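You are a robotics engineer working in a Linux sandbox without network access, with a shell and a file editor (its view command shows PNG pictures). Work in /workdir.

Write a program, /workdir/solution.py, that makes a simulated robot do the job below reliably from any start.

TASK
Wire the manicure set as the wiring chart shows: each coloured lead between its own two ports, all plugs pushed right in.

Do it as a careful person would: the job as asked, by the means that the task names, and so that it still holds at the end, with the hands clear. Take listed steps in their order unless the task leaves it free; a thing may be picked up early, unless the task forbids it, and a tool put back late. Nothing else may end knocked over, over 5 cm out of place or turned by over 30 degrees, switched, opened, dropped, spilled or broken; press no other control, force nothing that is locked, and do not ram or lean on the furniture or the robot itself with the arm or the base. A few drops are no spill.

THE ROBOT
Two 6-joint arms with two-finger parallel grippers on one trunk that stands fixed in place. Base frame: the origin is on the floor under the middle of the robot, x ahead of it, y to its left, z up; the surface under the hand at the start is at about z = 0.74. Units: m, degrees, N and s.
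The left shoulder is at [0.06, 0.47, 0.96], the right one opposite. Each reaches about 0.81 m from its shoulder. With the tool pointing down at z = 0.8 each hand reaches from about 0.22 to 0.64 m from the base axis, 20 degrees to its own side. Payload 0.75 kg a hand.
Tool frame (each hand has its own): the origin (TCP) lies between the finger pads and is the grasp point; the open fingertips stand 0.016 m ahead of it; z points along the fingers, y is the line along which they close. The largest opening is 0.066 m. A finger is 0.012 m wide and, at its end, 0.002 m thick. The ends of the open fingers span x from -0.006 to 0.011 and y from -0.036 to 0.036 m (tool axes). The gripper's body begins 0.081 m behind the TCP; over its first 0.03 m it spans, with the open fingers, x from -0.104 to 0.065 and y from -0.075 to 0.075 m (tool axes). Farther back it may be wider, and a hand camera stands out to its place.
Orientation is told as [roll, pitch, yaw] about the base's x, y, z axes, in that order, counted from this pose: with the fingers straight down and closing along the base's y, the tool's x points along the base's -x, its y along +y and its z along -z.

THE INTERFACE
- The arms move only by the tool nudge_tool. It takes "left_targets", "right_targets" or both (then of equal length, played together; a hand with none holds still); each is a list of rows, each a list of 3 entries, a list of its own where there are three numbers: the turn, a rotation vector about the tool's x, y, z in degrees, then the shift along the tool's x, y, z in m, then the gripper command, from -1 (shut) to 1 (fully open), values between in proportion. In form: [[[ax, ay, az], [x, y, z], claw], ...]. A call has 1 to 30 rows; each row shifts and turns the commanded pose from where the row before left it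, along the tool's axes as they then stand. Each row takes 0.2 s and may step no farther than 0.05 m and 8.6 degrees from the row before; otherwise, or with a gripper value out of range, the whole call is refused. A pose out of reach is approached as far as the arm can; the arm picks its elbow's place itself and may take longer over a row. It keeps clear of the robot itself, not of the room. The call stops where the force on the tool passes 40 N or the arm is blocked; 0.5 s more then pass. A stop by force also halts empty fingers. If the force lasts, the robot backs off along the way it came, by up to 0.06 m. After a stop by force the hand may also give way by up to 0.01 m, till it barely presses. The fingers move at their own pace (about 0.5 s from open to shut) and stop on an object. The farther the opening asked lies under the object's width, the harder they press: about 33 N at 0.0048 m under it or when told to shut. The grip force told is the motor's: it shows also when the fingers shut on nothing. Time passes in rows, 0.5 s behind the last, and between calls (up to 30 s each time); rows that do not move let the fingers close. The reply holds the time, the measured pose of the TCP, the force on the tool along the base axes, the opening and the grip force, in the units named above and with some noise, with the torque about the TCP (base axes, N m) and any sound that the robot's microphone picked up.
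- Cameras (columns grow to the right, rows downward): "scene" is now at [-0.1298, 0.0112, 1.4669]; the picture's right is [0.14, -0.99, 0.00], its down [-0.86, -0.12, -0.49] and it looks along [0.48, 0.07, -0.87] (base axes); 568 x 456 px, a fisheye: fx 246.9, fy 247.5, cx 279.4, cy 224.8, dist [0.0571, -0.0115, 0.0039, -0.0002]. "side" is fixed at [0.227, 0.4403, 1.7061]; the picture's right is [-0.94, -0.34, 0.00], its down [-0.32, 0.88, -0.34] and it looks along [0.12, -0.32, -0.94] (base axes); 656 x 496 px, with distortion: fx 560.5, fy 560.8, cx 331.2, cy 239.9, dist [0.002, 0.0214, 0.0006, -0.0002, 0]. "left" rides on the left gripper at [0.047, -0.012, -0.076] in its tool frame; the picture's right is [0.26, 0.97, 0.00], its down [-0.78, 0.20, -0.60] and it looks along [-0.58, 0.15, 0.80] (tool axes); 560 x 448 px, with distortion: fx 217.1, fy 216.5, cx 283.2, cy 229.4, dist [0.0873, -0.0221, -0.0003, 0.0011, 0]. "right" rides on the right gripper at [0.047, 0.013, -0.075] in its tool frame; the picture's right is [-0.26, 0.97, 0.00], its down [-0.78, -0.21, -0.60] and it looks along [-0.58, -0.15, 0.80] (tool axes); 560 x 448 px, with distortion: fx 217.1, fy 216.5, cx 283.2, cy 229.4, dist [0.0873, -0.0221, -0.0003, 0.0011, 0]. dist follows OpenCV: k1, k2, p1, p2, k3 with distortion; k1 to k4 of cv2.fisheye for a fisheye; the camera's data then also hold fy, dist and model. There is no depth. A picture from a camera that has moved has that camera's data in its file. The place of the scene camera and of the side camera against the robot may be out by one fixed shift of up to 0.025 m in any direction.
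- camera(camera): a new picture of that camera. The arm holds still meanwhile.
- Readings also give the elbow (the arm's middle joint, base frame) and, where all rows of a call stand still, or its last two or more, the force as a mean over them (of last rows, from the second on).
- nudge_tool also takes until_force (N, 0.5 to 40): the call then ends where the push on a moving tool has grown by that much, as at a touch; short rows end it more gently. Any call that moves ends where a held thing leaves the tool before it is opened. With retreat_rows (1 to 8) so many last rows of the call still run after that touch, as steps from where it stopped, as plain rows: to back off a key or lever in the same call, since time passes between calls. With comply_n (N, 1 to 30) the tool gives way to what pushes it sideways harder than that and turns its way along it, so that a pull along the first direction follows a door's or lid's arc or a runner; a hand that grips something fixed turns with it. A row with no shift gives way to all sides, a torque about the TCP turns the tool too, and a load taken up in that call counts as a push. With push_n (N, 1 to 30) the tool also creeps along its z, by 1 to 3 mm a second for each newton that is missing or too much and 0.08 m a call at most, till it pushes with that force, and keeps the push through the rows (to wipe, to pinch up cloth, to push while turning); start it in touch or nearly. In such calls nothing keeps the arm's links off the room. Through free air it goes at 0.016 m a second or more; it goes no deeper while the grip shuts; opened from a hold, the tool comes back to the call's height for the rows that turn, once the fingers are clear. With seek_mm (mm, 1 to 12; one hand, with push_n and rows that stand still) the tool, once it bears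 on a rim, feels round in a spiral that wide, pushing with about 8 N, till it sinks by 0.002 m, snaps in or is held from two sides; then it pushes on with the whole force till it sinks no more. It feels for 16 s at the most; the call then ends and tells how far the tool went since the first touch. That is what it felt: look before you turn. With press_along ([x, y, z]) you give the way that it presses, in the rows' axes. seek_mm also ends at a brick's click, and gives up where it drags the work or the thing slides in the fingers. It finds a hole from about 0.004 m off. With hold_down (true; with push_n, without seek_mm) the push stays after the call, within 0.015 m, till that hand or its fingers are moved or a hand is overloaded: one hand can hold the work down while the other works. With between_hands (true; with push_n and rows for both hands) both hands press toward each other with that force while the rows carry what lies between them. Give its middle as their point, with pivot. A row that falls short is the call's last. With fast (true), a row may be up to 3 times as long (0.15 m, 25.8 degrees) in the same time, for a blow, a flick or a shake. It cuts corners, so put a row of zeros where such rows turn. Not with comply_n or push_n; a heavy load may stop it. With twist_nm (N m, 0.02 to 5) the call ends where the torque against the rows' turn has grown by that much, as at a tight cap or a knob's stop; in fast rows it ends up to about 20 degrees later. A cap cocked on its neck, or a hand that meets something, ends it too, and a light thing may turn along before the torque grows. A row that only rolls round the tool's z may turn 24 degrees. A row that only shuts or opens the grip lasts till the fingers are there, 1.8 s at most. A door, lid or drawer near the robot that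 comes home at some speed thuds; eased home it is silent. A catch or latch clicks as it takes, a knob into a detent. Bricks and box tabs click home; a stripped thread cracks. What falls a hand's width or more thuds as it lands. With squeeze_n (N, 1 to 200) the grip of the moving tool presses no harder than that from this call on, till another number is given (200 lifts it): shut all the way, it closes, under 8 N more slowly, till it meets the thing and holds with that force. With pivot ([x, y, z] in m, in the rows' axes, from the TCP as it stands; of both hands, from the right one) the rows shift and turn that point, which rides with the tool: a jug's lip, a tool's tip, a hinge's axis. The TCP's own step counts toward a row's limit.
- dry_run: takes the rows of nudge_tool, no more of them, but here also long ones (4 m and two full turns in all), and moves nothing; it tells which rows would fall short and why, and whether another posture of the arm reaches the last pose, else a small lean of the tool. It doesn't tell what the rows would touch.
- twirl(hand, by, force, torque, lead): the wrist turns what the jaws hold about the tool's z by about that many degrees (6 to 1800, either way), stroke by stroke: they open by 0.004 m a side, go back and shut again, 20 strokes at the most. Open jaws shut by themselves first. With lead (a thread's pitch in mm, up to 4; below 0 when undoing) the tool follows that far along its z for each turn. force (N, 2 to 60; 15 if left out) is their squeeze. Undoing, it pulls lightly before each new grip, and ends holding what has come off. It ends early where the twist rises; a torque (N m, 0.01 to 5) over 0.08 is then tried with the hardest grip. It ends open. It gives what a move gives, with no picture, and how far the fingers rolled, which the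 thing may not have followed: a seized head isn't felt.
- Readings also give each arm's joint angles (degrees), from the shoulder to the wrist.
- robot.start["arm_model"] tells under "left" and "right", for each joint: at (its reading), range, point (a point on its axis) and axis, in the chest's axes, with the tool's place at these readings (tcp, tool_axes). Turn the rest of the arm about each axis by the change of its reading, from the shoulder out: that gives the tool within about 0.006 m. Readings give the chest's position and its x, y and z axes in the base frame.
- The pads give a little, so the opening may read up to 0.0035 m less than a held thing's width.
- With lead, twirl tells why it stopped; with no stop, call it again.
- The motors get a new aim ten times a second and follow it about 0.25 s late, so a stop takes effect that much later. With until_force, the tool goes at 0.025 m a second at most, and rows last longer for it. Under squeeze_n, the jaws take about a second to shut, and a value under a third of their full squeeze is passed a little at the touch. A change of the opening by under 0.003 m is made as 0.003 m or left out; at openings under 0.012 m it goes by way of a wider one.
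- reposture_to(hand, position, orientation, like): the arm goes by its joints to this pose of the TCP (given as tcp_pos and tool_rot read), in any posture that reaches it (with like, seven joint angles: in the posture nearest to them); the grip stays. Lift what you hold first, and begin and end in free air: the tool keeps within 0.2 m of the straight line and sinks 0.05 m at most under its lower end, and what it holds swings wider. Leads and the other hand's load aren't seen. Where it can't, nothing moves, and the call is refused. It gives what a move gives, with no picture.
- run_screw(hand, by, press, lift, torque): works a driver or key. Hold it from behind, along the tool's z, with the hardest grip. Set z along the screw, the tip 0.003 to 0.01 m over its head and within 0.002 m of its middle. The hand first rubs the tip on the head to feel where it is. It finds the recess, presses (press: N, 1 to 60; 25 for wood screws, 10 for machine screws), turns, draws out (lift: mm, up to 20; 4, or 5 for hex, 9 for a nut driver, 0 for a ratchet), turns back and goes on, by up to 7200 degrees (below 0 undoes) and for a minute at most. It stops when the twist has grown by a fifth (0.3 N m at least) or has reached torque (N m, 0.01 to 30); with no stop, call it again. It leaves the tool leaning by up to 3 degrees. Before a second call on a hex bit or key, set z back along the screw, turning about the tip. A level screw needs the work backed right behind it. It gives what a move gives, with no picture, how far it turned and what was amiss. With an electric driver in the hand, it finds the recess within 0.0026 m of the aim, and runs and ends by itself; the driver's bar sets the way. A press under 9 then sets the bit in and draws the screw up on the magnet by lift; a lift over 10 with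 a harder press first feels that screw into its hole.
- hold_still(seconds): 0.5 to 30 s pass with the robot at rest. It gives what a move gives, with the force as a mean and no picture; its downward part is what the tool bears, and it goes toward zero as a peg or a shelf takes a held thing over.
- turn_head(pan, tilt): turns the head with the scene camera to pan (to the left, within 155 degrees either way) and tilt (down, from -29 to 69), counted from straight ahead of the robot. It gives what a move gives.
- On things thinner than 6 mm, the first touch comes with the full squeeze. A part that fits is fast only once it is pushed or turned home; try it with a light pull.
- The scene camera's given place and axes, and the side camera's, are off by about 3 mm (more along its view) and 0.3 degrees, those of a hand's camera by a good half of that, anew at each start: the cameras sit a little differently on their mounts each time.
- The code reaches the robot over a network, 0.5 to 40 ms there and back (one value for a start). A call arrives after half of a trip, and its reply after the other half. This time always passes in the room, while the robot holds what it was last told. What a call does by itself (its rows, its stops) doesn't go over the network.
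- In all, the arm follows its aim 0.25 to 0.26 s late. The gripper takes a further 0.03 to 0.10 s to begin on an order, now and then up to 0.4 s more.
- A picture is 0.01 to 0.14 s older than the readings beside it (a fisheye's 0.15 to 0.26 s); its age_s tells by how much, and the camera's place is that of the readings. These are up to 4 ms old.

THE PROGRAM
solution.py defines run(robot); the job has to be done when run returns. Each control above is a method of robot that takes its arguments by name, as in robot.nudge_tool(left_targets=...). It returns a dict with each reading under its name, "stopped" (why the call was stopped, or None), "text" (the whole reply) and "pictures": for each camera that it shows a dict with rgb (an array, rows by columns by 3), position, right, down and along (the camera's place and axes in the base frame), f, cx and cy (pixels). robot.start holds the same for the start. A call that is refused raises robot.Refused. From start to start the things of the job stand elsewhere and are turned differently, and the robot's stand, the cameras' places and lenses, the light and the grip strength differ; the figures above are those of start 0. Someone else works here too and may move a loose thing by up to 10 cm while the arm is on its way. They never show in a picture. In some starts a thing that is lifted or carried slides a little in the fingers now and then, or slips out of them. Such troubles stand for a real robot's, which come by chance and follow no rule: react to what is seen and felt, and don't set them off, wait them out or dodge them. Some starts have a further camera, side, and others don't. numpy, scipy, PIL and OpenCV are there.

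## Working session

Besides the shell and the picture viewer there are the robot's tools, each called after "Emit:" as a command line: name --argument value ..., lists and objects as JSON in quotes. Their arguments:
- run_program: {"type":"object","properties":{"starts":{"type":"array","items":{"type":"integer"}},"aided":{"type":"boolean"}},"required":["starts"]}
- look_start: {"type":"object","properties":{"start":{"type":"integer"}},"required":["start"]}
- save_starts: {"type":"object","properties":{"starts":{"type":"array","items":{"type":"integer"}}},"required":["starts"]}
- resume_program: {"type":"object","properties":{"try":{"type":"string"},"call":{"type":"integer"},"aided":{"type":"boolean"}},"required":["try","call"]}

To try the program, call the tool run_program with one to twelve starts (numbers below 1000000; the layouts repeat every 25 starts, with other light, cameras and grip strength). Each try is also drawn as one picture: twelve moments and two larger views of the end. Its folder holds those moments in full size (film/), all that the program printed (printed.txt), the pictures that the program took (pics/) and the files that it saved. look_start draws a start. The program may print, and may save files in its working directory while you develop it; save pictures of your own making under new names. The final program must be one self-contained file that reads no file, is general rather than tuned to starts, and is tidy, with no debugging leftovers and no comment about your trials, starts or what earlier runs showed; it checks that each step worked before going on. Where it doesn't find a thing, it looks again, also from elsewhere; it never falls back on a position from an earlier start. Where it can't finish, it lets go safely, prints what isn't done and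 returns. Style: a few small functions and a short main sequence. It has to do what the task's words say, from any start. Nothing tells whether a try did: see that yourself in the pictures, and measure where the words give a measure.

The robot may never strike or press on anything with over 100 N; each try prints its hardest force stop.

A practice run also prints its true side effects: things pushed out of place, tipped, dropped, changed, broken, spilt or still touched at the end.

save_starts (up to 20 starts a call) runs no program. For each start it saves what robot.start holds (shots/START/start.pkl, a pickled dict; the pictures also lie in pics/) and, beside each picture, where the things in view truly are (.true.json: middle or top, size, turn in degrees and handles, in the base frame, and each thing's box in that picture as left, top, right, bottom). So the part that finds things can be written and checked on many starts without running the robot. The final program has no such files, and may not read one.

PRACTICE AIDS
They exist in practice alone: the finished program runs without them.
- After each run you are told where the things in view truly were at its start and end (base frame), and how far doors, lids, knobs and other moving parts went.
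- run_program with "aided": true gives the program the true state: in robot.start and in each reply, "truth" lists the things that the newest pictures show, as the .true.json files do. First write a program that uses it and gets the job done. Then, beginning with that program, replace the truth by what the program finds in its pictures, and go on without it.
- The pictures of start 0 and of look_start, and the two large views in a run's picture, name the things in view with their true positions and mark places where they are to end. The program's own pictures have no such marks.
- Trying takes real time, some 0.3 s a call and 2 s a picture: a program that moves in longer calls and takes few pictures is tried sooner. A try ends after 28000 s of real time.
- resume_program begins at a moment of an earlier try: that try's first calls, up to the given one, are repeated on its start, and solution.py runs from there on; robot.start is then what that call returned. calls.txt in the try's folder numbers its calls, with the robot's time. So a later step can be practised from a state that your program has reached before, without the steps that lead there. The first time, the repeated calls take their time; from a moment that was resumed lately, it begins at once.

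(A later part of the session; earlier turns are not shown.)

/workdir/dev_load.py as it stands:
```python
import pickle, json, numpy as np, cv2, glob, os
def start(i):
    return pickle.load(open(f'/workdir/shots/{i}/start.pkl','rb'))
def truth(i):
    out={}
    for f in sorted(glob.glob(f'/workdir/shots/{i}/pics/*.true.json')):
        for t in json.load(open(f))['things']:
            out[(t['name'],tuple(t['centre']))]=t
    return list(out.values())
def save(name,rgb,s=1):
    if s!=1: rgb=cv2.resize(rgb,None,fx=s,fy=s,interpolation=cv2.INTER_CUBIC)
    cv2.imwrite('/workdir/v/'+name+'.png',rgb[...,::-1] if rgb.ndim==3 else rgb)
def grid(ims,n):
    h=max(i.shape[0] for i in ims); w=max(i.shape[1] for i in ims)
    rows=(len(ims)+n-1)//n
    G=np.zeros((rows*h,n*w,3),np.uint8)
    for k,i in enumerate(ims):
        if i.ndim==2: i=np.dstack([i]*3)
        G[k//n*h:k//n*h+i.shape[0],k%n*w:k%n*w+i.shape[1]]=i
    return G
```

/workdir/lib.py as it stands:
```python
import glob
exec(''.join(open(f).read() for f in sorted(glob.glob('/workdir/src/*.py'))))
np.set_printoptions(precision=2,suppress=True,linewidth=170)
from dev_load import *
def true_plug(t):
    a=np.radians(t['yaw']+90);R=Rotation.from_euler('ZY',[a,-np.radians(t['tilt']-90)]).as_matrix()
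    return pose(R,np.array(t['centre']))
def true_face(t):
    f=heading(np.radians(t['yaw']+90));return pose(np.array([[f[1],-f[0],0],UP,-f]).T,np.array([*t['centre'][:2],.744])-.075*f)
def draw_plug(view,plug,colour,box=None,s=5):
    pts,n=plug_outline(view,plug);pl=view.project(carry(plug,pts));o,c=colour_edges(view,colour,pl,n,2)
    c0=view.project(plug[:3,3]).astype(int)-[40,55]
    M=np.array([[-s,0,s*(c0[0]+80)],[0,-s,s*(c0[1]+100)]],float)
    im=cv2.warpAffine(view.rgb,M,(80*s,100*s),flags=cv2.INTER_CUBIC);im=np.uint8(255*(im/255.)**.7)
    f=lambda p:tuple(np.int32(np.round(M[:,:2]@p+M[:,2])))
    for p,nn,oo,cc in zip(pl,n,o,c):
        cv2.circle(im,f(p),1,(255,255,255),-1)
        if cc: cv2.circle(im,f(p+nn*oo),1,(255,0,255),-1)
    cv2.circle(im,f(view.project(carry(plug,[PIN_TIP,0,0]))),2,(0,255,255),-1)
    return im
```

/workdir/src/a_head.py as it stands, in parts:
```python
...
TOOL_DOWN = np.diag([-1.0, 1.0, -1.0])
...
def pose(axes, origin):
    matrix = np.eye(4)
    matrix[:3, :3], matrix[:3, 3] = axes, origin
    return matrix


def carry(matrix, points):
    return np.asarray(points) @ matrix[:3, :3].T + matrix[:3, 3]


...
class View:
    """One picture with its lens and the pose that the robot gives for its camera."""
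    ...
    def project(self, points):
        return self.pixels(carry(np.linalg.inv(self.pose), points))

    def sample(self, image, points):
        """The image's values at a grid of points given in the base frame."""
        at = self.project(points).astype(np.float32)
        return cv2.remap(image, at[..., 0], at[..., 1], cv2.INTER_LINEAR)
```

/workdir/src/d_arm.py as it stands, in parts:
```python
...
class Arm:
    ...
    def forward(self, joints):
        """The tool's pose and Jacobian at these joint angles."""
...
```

```bash
cd /workdir; cat > t8.py <<'E'
from lib import *
D=pickle.load(open('runs/013_start9/id.pkl','rb'))
class R: start=start(9)
A=Arm(R,'right')
np.set_printoptions(precision=2)
for pi in (0,1):
  S=[d for d in D if d[0]==pi and d[1]=='s'][16:30]
  m=np.mean([d[4] for d in S],0);print(np.degrees(m))
  for d in S:
    e=d[8]@(m-d[4]);P=A.forward(d[3]+d[4])[0];Q=A.forward(d[3]+m)[0]
    print(d[2],e[:3]*1e3,np.degrees(e[3:]),'cmd',Rotation.from_matrix(P[:3,:3]@TOOL_DOWN).as_euler('xyz',degrees=True),'eff',Rotation.from_matrix(Q[:3,:3]@TOOL_DOWN).as_euler('xyz',degrees=True),np.degrees(m-d[4]),d[5])
E
python t8.py
```

```text
[-0.06 -1.3   0.92 -0.37 -0.65  0.  ]
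3 [ 0.61 -0.39 -0.45] [-0.21 -0.17  0.33] cmd [ 15.49 -13.23  -4.3 ] eff [ 15.29 -13.42  -3.92] [-0.02  0.09 -0.06 -0.2  -0.03 -0.27] [15.2 11.3 -2.5]
2 [-0.06 -0.43 -0.49] [-0.13  0.15  0.11] cmd [ 15.43 -13.55  -4.17] eff [ 15.29 -13.42  -4.02] [-0.05  0.09 -0.09  0.03  0.21 -0.17] [14.  10.3 -3.4]
1 [ 0.19 -0.57 -0.62] [ 0.11 -0.15 -0.06] cmd [ 15.37 -13.88  -4.04] eff [ 15.49 -14.02  -4.12] [-0.07 -0.05  0.27  0.05 -0.4  -0.07] [15.4 10.7 -2.5]
0 [-0.24  0.09 -0.65] [ 0.18 -0.03 -0.18] cmd [ 15.3 -14.2  -3.9] eff [ 15.49 -14.22  -4.12] [ 0.   -0.02  0.22  0.13 -0.33  0.1 ] [14.7 11.4 -2. ]
-1 [-0.47  0.85 -0.38] [-0.06 -0.09  0.13] cmd [ 15.23 -14.52  -3.76] eff [ 15.18 -14.62  -3.62] [ 0.15  0.04  0.03 -0.15 -0.12  0.09] [15.  11.9 -3. ]
-2 [ 0.42  0.01 -0.4 ] [0.11 0.02 0.03] cmd [ 15.16 -14.84  -3.63] eff [ 15.27 -14.82  -3.62] [-0.08  0.08 -0.02  0.21 -0.09 -0.24] [14.9 11.3 -1.9]
-3 [ 0.53  0.27 -0.32] [-0.21 -0.04  0.01] cmd [ 15.09 -15.17  -3.49] eff [ 14.87 -15.22  -3.42] [ 0.08  0.16 -0.23 -0.34  0.14  0.26] [15.6 10.  -1.9]
-4 [0.14 0.34 0.16] [-0.05 -0.03 -0.09] cmd [ 15.01 -15.49  -3.34] eff [ 14.97 -15.52  -3.42] [ 0.07  0.03 -0.09 -0.17  0.04  0.26] [14.4 10.8 -2.4]
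-5 [0.07 0.5  0.45] [ 0.13  0.07 -0.18] cmd [ 14.94 -15.81  -3.2 ] eff [ 15.07 -15.72  -3.42] [ 0.02  0.01 -0.1   0.1   0.07  0.17] [15.4 10.8 -3.5]
-6 [ 0.51 -0.04  0.73] [0.   0.   0.04] cmd [ 14.86 -16.13  -3.06] eff [ 14.86 -16.13  -3.02] [-0.05 -0.   -0.16  0.04  0.16 -0.11] [15.4 11.2 -2. ]
-7 [0.26 0.33 1.13] [ 0.09  0.11 -0.08] cmd [ 14.77 -16.45  -2.91] eff [ 14.86 -16.33  -3.02] [-0.03 -0.02 -0.22  0.14  0.29  0.  ] [15.6 11.4 -3. ]
-8 [-0.67 -0.02  0.32] [-0.22  0.15 -0.01] cmd [ 14.69 -16.76  -2.77] eff [ 14.45 -16.63  -2.71] [ 0.1  -0.02 -0.1  -0.24  0.36  0.27] [15.  11.3 -1.6]
-9 [-0.6  -0.35  0.12] [-0.04  0.16 -0.01] cmd [ 14.6  -17.08  -2.62] eff [ 14.55 -16.93  -2.61] [-0.01 -0.06  0.03  0.06  0.18 -0.02] [15.  10.7 -1.7]
-10 [-0.7  -0.69  0.32] [ 0.31 -0.15 -0.05] cmd [ 14.51 -17.4   -2.47] eff [ 14.84 -17.53  -2.62] [-0.1  -0.3   0.52  0.34 -0.5  -0.26] [14.5 10.5 -2. ]
[ 0.03 -1.19  0.79 -0.62 -0.37  0.59]
3 [ 0.19 -0.03 -0.32] [-0.06  0.11 -0.19] cmd [  0.57 -14.79  -0.85] eff [  0.5  -14.68  -1.03] [ 0.01  0.14 -0.11 -0.06  0.13  0.24] [11.9  6.4 -1.2]
2 [ 0.49  0.14 -0.07] [ 0.02 -0.06  0.01] cmd [  0.48 -15.03  -0.64] eff [  0.5  -15.08  -0.63] [-0.01  0.07 -0.05 -0.02 -0.07 -0.  ] [12.4  8.1 -0.7]
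1 [-0.1   0.12 -0.03] [ 0.2   0.08 -0.16] cmd [  0.39 -15.26  -0.42] eff [  0.59 -15.18  -0.63] [-0.09 -0.01  0.    0.31 -0.02 -0.13] [12.1  7.4 -0.9]
0 [-0.39 -0.42 -0.08] [-0.11 -0.08  0.05] cmd [  0.3 -15.5  -0.2] eff [  0.19 -15.58  -0.12] [ 0.04 -0.09  0.14 -0.22 -0.07  0.14] [12.4  6.6 -1.8]
-1 [-0.07  0.24 -0.02] [-0.02  0.16 -0.15] cmd [  0.21 -15.74   0.02] eff [  0.19 -15.58  -0.12] [ 0.04  0.09 -0.13  0.05  0.21  0.13] [12.2  6.1 -1.7]
-2 [-0.23 -0.21  0.05] [-0.22 -0.01  0.08] cmd [  0.11 -15.97   0.24] eff [ -0.11 -15.98   0.38] [ 0.11 -0.01  0.01 -0.31  0.12  0.22] [12.8  6.8 -0.5]
-3 [-0.09  0.24  0.11] [-0.13  0.12 -0.12] cmd [  0.01 -16.21   0.47] eff [ -0.12 -16.08   0.38] [ 0.12  0.08 -0.14 -0.13  0.27  0.29] [12.   6.6 -1.2]
-4 [ 0.15 -0.62 -0.11] [ 0.06 -0.04  0.21] cmd [ -0.09 -16.44   0.69] eff [ -0.03 -16.48   0.88] [-0.2  -0.05  0.09  0.19 -0.17 -0.52] [12.2  7.6 -0.5]
-5 [ 0.21 -0.08  0.57] [ 0.16 -0.01  0.01] cmd [ -0.19 -16.67   0.92] eff [ -0.03 -16.68   0.88] [-0.14 -0.09 -0.03  0.29  0.01 -0.35] [12.2  5.3 -1.8]
-6 [0.38 0.55 0.25] [ 0.06  0.12 -0.14] cmd [ -0.29 -16.9    1.14] eff [ -0.23 -16.78   0.99] [ 0.02  0.11 -0.22  0.16  0.2   0.04] [11.5  6.3 -3.4]
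-7 [-0.85 -0.02 -0.56] [-0.12 -0.05  0.18] cmd [ -0.4  -17.13   1.37] eff [ -0.53 -17.18   1.59] [ 0.13 -0.06  0.22 -0.24 -0.14  0.13] [12.5  5.5 -0.8]
-8 [-0.37  0.59  0.03] [-0.02 -0.02 -0.02] cmd [ -0.51 -17.36   1.6 ] eff [ -0.53 -17.38   1.59] [ 0.17 -0.02  0.02 -0.12  0.03  0.28] [11.9  6.  -1.8]
-9 [ 0.02 -0.1  -0.16] [ 0.18 -0.18  0.21] cmd [ -0.62 -17.59   1.83] eff [ -0.44 -17.78   1.99] [-0.13 -0.11  0.21  0.19 -0.4  -0.42] [11.7  6.7 -1. ]
-10 [ 0.62 -0.39  0.34] [-0.   -0.16  0.03] cmd [ -0.73 -17.82   2.07] eff [ -0.74 -17.98   2.1 ] [-0.09 -0.04  0.   -0.09 -0.11 -0.04] [13.   5.  -3.6]
```

```bash
cd /workdir; cat > t9.py <<'E'
from lib import *
out=[]
for h in('right','left'):
    I=np.array([start(i)['pictures'][h]['rgb'] for i in range(25)],np.float32)
    g=I[...,0]/np.percentile(I[...,0].reshape(25,-1),90,axis=1)[:,None,None]
    m=np.uint8(np.clip((g<.42).mean(0),0,1)*255)
    if h=='left': m=m[:,::-1]
    m=cv2.resize(np.dstack([m]*3),None,fx=1.5,fy=1.5)
    for x in range(0,560,50): m[::6,int(x*1.5)]=(255,0,0)
    for y in range(0,448,50): m[int(y*1.5),::6]=(255,0,0)
    out.append(m)
    P=[]
    for i in range(25):
        s=start(i);v=View(s['pictures'][h]);T=pose(Rotation.from_euler('xyz',s[h+'_tool_rot'],degrees=True).as_matrix()@TOOL_DOWN,s[h+'_tcp_pos'])
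        P.append(np.r_[(np.linalg.inv(T)@v.pose)[:3,3]*1e3,v.project(carry(T,[0,.033,.016])),v.project(carry(T,[0,-.033,.016]))])
    print(np.mean(P,0),np.std(P,0))
save('g1',grid(out,2))
E
python t9.py
```

```text
[ 47.12  12.25 -74.16 356.59 180.37 218.08 213.12] [1.1  1.14 0.22 2.61 2.58 2.25 2.09]
[ 47.11 -12.48 -76.31 347.78 210.79 211.73 178.48] [0.2  0.19 0.2  0.36 0.44 0.41 0.5 ]
```

View /workdir/v/g1.png

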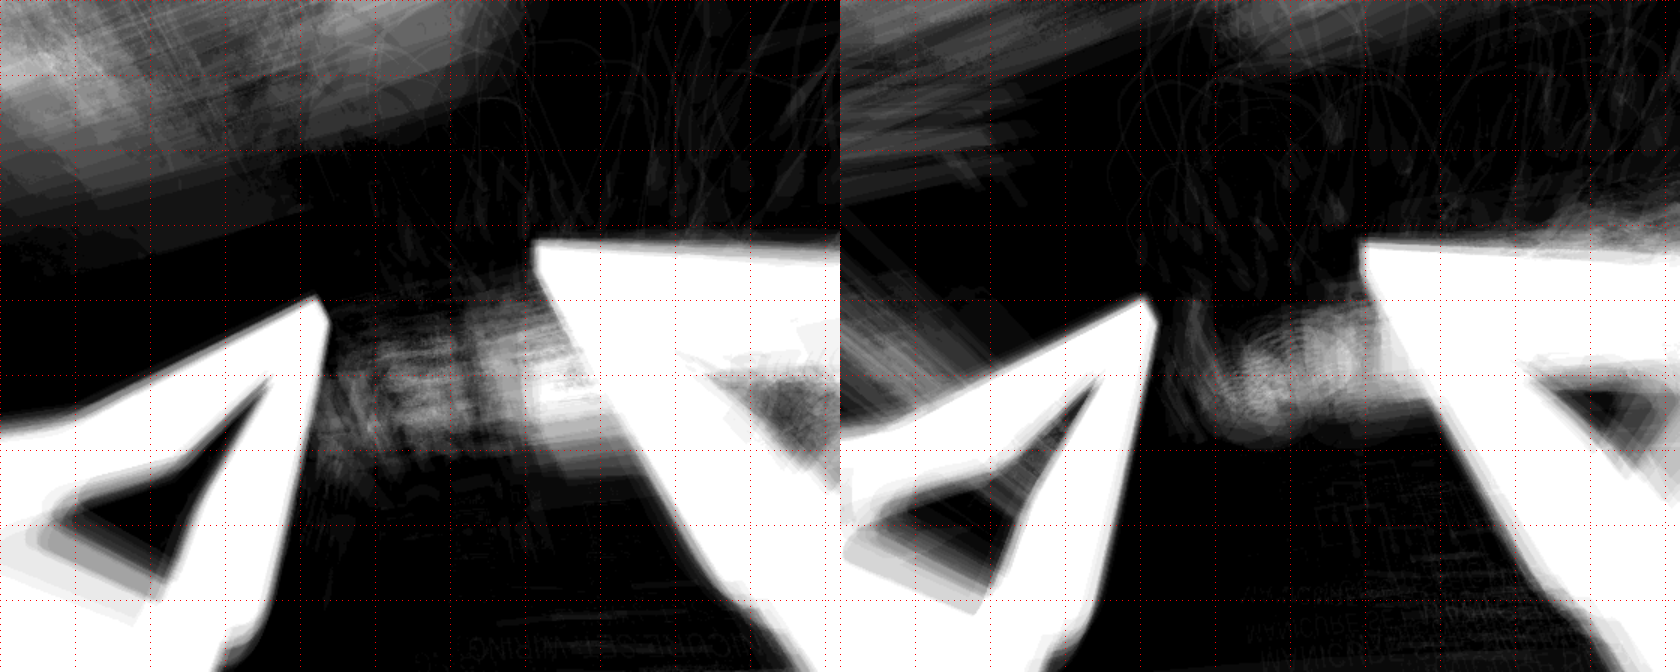

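```bash
cd /workdir; cat > t10.py <<'E'
from lib import *
L=[r for r in pickle.load(open('runs/005_start9/log.pkl','rb'))]
for r in L[:2]: print(r['hand'],r['right_tcp_pos'],r['right_tool_rot'])
P=[r for r in L if r['pictures']]
out=[]
for r in P[:2]:
    v=View(r['pictures']['left']);T=pose(Rotation.from_euler('xyz',r['right_tool_rot'],degrees=True).as_matrix()@TOOL_DOWN,r['right_tcp_pos'])
    X,Z=np.meshgrid(np.arange(-.14,.14,.0004),np.arange(-.26,.05,.0004))
    im=v.sample(v.rgb,carry(T,np.dstack([X,0*X+.01,Z])));im=np.uint8(255*(im/255.)**.55)
    for x in np.arange(-.14,.14,.02): im[::5,int(round((x+.14)/.0004))]=(255,0,0) if abs(x)>1e-6 else (255,255,0)
    for z in np.arange(-.26,.05,.02): im[int(round((z+.26)/.0004)),::5]=(255,0,0) if abs(z)>1e-6 else (255,255,0)
    out.append(im)
save('g1',grid(out,2))
E
python t10.py
```

```text
right [0.3984, -0.0018, 0.9035] [0.1, -0.1, 0.0]
left [0.3988, -0.0009, 0.9032] [0.2, -0.2, 0.0]Traceback (most recent call last):
  File "/workdir/t10.py", line 10, in <module>
    for x in np.arange(-.14,.14,.02): im[::5,int(round((x+.14)/.0004))]=(255,0,0) if abs(x)>1e-6 else (255,255,0)
                                      ~~^^^^^^^^^^^^^^^^^^^^^^^^^^^^^^^
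IndexError: index 700 is out of bounds for axis 1 with size 700
```

View /workdir/v/g1.png

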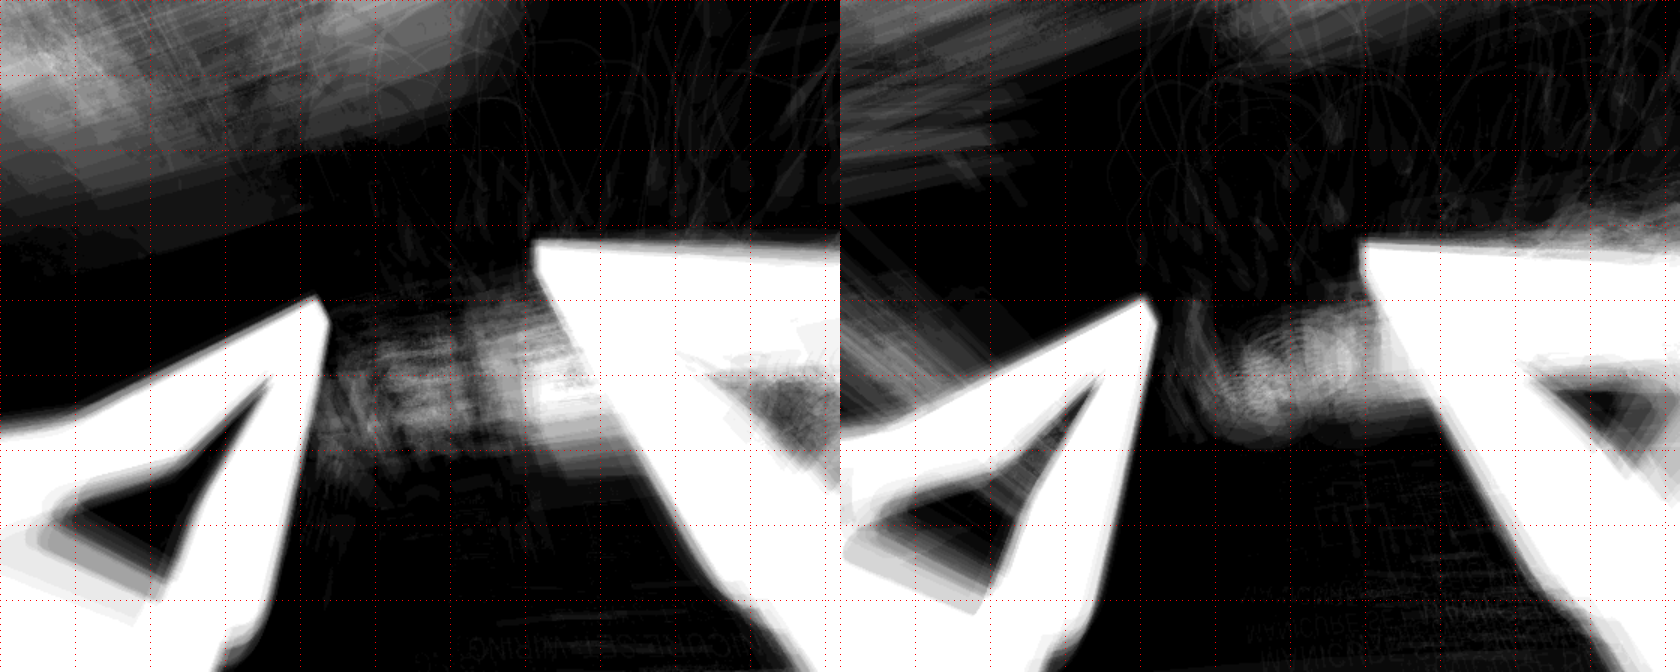

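```bash
cd /workdir; sed -i 's/for x in np.arange(-.14,.14,.02)/for x in np.arange(-.14,.13,.02)/' t10.py; python t10.py
```

```text
right [0.3984, -0.0018, 0.9035] [0.1, -0.1, 0.0]
left [0.3988, -0.0009, 0.9032] [0.2, -0.2, 0.0]
```

View /workdir/v/g1.png

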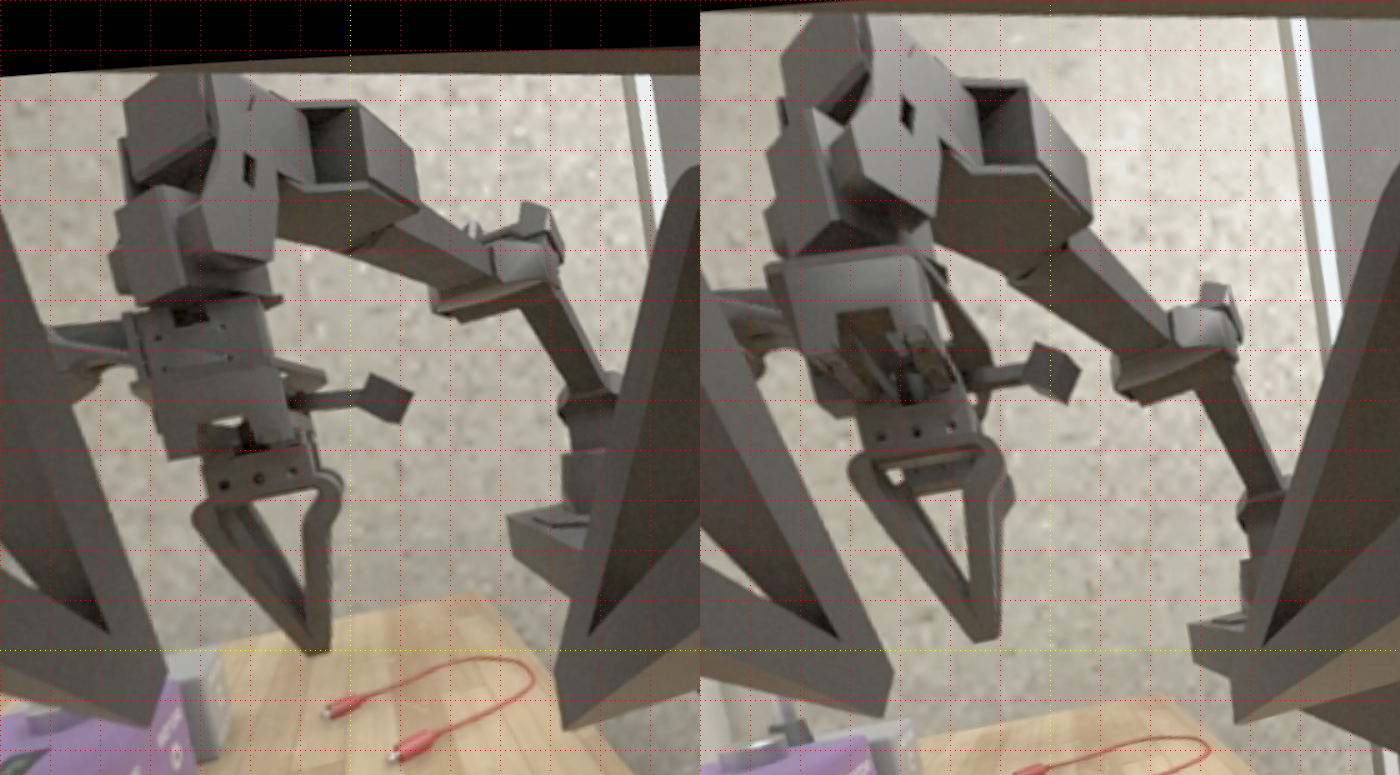

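```bash
cd /workdir; ls; ls src runs; wc -l src/*.py *.py; cat src/a_head.py src/b_face.py
```

```text
dev_cam.py
dev_err.py
dev_fit.py
dev_fit2.py
dev_fit3.py
dev_head.py
dev_kin.py
dev_load.py
dev_tmpl.py
dev_tmpl2.py
exp.py
exp_ins.py
lib.py
lib0.py
pics
rows.pkl
runs
shots
show.py
solution.py
src
start0
t1.py
t10.py
t2.py
t3.py
t4.py
t5.py
t6.py
t7.py
t8.py
t9.py
tmpl.pkl
tmpl2.pkl
tmpl3.pkl
v
views.pkl
views4.pkl
views5.pkl
zoom.py
runs:
003_start0
004_start9
005_start9
006_start0
006_start14
006_start7
007_start0
007_start14
007_start7
008_start9
009_start9
010_start9
011_start9
012_start9
013_start9

src:
a_head.py
b_face.py
c_plug.py
d_arm.py
   92 src/a_head.py
  106 src/b_face.py
   80 src/c_plug.py
  105 src/d_arm.py
   28 dev_cam.py
   30 dev_err.py
   27 dev_fit.py
   26 dev_fit2.py
   48 dev_fit3.py
   21 dev_head.py
   27 dev_kin.py
   20 dev_load.py
   74 dev_tmpl.py
   46 dev_tmpl2.py
   13 exp.py
   59 exp_ins.py
   20 lib.py
   42 lib0.py
    9 show.py
  417 solution.py
   28 t1.py
   13 t10.py
   19 t2.py
    8 t3.py
   23 t4.py
   24 t5.py
   44 t6.py
   11 t7.py
   11 t8.py
   17 t9.py
   11 zoom.py
 1499 total
"""Wires the manicure set: finds each lead's plugs, carries them to their ports and pushes them home."""
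from functools import lru_cache
from itertools import product

import cv2
import numpy as np
from scipy.optimize import least_squares
from scipy.spatial.transform import Rotation

TABLE = 0.74
UP = np.array([0.0, 0.0, 1.0])
TOOL_DOWN = np.diag([-1.0, 1.0, -1.0])


# ---------------------------------------------------------------- geometry

def unit(v):
    return v / np.linalg.norm(v, axis=-1, keepdims=True)


def turn(vector):
    return Rotation.from_rotvec(vector).as_matrix()


def turn_of(matrix):
    return Rotation.from_matrix(matrix).as_rotvec()


def heading(yaw):
    return np.array([np.cos(yaw), np.sin(yaw), 0.0])


def yaw_of(v):
    return np.arctan2(v[1], v[0])


def pose(axes, origin):
    matrix = np.eye(4)
    matrix[:3, :3], matrix[:3, 3] = axes, origin
    return matrix


def carry(matrix, points):
    return np.asarray(points) @ matrix[:3, :3].T + matrix[:3, 3]


def moved(matrix, step):
    """The pose shifted by step[:3] and turned by step[3:], both in its own axes."""
    return matrix @ pose(turn(step[3:]), step[:3])


def step_between(start, end):
    relative = np.linalg.inv(start) @ end
    return np.r_[relative[:3, 3], turn_of(relative[:3, :3])]


class View:
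    """One picture with its lens and the pose that the robot gives for its camera."""

    def __init__(self, picture):
        self.rgb = picture["rgb"]
        self.grey = self.rgb[..., 1].astype(np.float32)
        axes = np.array([picture["right"], picture["down"], picture["along"]]).T
        self.pose = pose(Rotation.from_matrix(axes).as_matrix(), picture["position"])
        self.focal = np.array([picture["f"], picture.get("fy", picture["f"])])
        self.centre = np.array([picture["cx"], picture["cy"]])
        self.dist = np.array(picture.get("dist", np.zeros(5)), float)
        self.fisheye = picture.get("model") == "fisheye"
        self.free = np.ones(self.grey.shape, np.uint8)

    def pixels(self, points):
        """Pixels of points given in the camera's own axes."""
        depth = np.maximum(points[..., 2], 1e-4)
        x, y, d = points[..., 0] / depth, points[..., 1] / depth, self.dist
        if self.fisheye:
            radius = np.hypot(x, y) + 1e-12
            a = np.arctan(radius)
            k = a * (1 + d[0] * a ** 2 + d[1] * a ** 4 + d[2] * a ** 6 + d[3] * a ** 8) / radius
            return np.stack([x * k, y * k], -1) * self.focal + self.centre
        r2 = np.minimum(x * x + y * y, 3.5)
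        k = 1 + d[0] * r2 + d[1] * r2 ** 2 + d[4] * r2 ** 3
        bent = [x * k + 2 * d[2] * x * y + d[3] * (r2 + 2 * x * x), y * k + d[2] * (r2 + 2 * y * y) + 2 * d[3] * x * y]
        return np.stack(bent, -1) * self.focal + self.centre

    def project(self, points):
        return self.pixels(carry(np.linalg.inv(self.pose), points))

    def sample(self, image, points):
        """The image's values at a grid of points given in the base frame."""
        at = self.project(points).astype(np.float32)
        return cv2.remap(image, at[..., 0], at[..., 1], cv2.INTER_LINEAR)


# ---------------------------------------------------------------- the units' front faces
# Face axes: to the right, up, and out towards the robot, from the middle of the lower edge.

PORT_HEIGHT, RING_RADIUS, HOLE_RADIUS = 0.036, 0.009, 0.0035
# Lettering in mm: baseline, height, and where one letter gives way to the next, counted from the word's middle.
WORDS = {
    "POWER": (53.4, 9.0, [-23.4, -15.4, -6.1, 6.4, 14.5, 23.3]),
    "MOTOR": (53.3, 9.2, [-23.6, -13.4, -3.3, 4.2, 14.3, 23.7]),
    "FAN": (50.6, 13.6, [-18.0, -8.6, 5.2, 17.9]),
    "LAMP": (51.6, 12.1, [-23.1, -13.8, -1.3, 12.1, 23.5]),
    "DRILL": (51.8, 11.4, [-23.4, -12.0, -0.3, 3.9, 14.1, 23.9]),
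    "NAIL LAMP": (3.0, 13.6, [-30.9, -23.2, -14.9, -11.2, -3.8, -1.3, 4.4, 12.7, 22.6, 30.6]),
    "DUST EXTRACTOR": (3.2, 12.7, [-49.5, -41.5, -33.5, -26.3, -19.7, -16.1, -10.3, -2.8, 3.8, 11.4, 18.9, 26.9, 33.0, 41.5, 49.4]),
    "POWER HUB": (3.5, 12.7, [-34.2, -27.1, -19.0, -7.7, -1.5, 6.3, 9.7, 17.9, 26.4, 34.5]),
    "DRILL CONTROL": (3.1, 12.8, [-43.7, -35.6, -27.8, -24.2, -17.7, -10.9, -8.9, -0.9, 7.5, 15.2, 21.9, 29.3, 37.8, 44.5]),
    "HANDPIECE DOCK": (5.4, 9.2, [-35.8, -30.0, -24.1, -18.7, -12.5, -7.1, -4.7, -0.3, 5.7, 10.3, 12.6, 18.5, 24.3, 30.1, 35.6]),
}
STROKE = {"label": 0.14, "name": 0.115}
GAP = {"label": 0.13, "name": 0.125}
# The ports from left to right, as the chart has them too: unit, label, place along the face.
PORTS = [("NAIL LAMP", "POWER", 0.05), ("DUST EXTRACTOR", "POWER", 0.035),
         ("POWER HUB", "FAN", -0.06), ("POWER HUB", "LAMP", 0.0), ("POWER HUB", "DRILL", 0.06),
         ("DRILL CONTROL", "POWER", -0.04), ("DRILL CONTROL", "MOTOR", 0.04), ("HANDPIECE DOCK", "MOTOR", 0.0)]
DARK_INK = ("NAIL LAMP", "DUST EXTRACTOR")
CELL = 0.0005


@lru_cache(None)
def glyph(letter, stroke):
    """A letter's ink, 100 pixels each way, with a blank border."""
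    ink = np.zeros((200, 200), np.uint8)
    cv2.putText(ink, letter, (25, 160), cv2.FONT_HERSHEY_SIMPLEX, 4, 255, round(110 * stroke))
    x, y, w, h = cv2.boundingRect(ink) if ink.any() else (0, 0, 1, 1)
    return np.pad(cv2.resize(ink[y:y + h, x:x + w], (100, 100)), 1).astype(np.float32) / 255


def word_ink(text, kind, u, v, blur):
    """The blurred ink of a word on a regular grid of places, in mm."""
    baseline, height, edges = WORDS[text]
    fine_u, fine_v = np.meshgrid(np.arange(u.min() - 6, u.max() + 6, 0.125), np.arange(v.min() - 6, v.max() + 6, 0.125))
    ink, gap = 0, GAP[kind] * height
    for letter, left, right in zip(text, edges, edges[1:]):
        across = (fine_u - left - gap / 2) / (right - left - gap) * 100 + 0.5
        down = (baseline + height - fine_v) / height * 100 + 0.5
        ink = ink + cv2.remap(glyph(letter, STROKE[kind]), np.float32(across), np.float32(down), cv2.INTER_LINEAR)
    return cv2.GaussianBlur(ink, (0, 0), blur * 8)[48::4, 48::4][:u.shape[0], :u.shape[1]]


@lru_cache(None)
def face_marks(name, blur):
    """Each word and ring of a face as a grid of points with its blurred layers of ink."""
    marks, labels = [], [(label, place) for owner, label, place in PORTS if owner == name]
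    for text, place in labels + [(name, 0.0)]:
        baseline, height, edges = WORDS[text]
        u, v = np.meshgrid(np.arange(edges[0] - 1.5, edges[-1] + 1.5, 0.5), baseline + np.arange(-1.5, height + 2, 0.5))
        ink = word_ink(text, "name" if text == name else "label", u, v, blur)
        marks.append((np.stack([u / 1e3 + place, v / 1e3, 0 * u], -1), [-ink if name in DARK_INK else ink]))
    for _, place in labels:
        u, v = np.meshgrid(*[np.arange(-0.012, 0.0121, CELL)] * 2)
        hole, ring = (1 / (1 + np.exp((np.hypot(u, v) - r) * 1700 / blur)) for r in (HOLE_RADIUS, RING_RADIUS))
        marks.append((np.stack([u + place, v + PORT_HEIGHT, 0 * u], -1), [-hole, ring]))
    return marks


def mark_equations(view, face, points, layers, blur):
    """Normal equations for the face's pose from one mark, and how well the mark matches."""
    world = carry(face, points)
    seen = view.sample(view.free * np.float32(1), world) > 0.99
    grey = view.sample(view.grey, world)
    if blur > 0.7:
        sigma = np.sqrt(blur ** 2 - 0.7 ** 2) / (1e3 * CELL)
        grey = cv2.GaussianBlur(grey * seen, (0, 0), sigma) / (cv2.GaussianBlur(np.float32(seen), (0, 0), sigma) + 1e-6)
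    if seen.sum() < 150 or layers[0][seen].std() + layers[-1][seen].std() < 0.12:
        return None
    spots, grey = points[seen], grey[seen]
    offset = (spots[:, :2] - spots[:, :2].mean(0)) * 100
    shading = np.c_[np.ones(len(spots)), offset, offset[:, 0] ** 2]
    basis = np.c_[np.array([layer[seen] for layer in layers]).T, shading]
    fit = np.linalg.lstsq(basis, grey, rcond=None)[0]
    residual = grey - basis @ fit
    unexplained = grey - shading @ np.linalg.lstsq(shading, grey, rcond=None)[0]
    match = np.sqrt(max(0, 1 - residual.var() / (unexplained.var() + 1))) * (fit[0] > 0 or len(layers) > 1)
    dv, du = (slope[seen] / CELL for slope in np.gradient(sum(a * layer for a, layer in zip(fit, layers))))
    sight = spots - carry(np.linalg.inv(face), view.pose[:3, 3])
    slope = np.c_[du, dv, -(du * sight[:, 0] + dv * sight[:, 1]) / sight[:, 2]]
    jacobian = -np.c_[slope, np.cross(spots, slope)]
    jacobian -= basis @ np.linalg.lstsq(basis, jacobian, rcond=None)[0]
    noise = residual.var() + 1
    weight = match ** 4 / (1 + residual ** 2 / (4 * noise)) / (noise * 25 * blur ** 2)
    return jacobian.T * weight @ jacobian, jacobian.T * weight @ residual, match, seen.sum()


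def align_face(view, name, face, prior, stiffness, blurs=(2.5, 2.5, 2.5, 1.5, 1.5, 1.5, 0.8, 0.8, 0.8, 0.8)):
    """Refines a face's pose in one picture. Gives the pose, its information, the match and the area seen."""
    for blur in blurs:
        parts = [mark_equations(view, face, *mark, blur) for mark in face_marks(name, blur)]
        parts = [part for part in parts if part]
        if not parts:
            return face, stiffness, 0.0, 0.0
        information = stiffness + sum(part[0] for part in parts)
        pull = sum(part[1] for part in parts) + stiffness @ step_between(face, prior)
        face = moved(face, np.linalg.solve(information, pull))
    area = sum(part[3] for part in parts)
    return face, information, sum(part[2] * part[3] for part in parts) / area, area * CELL ** 2
```

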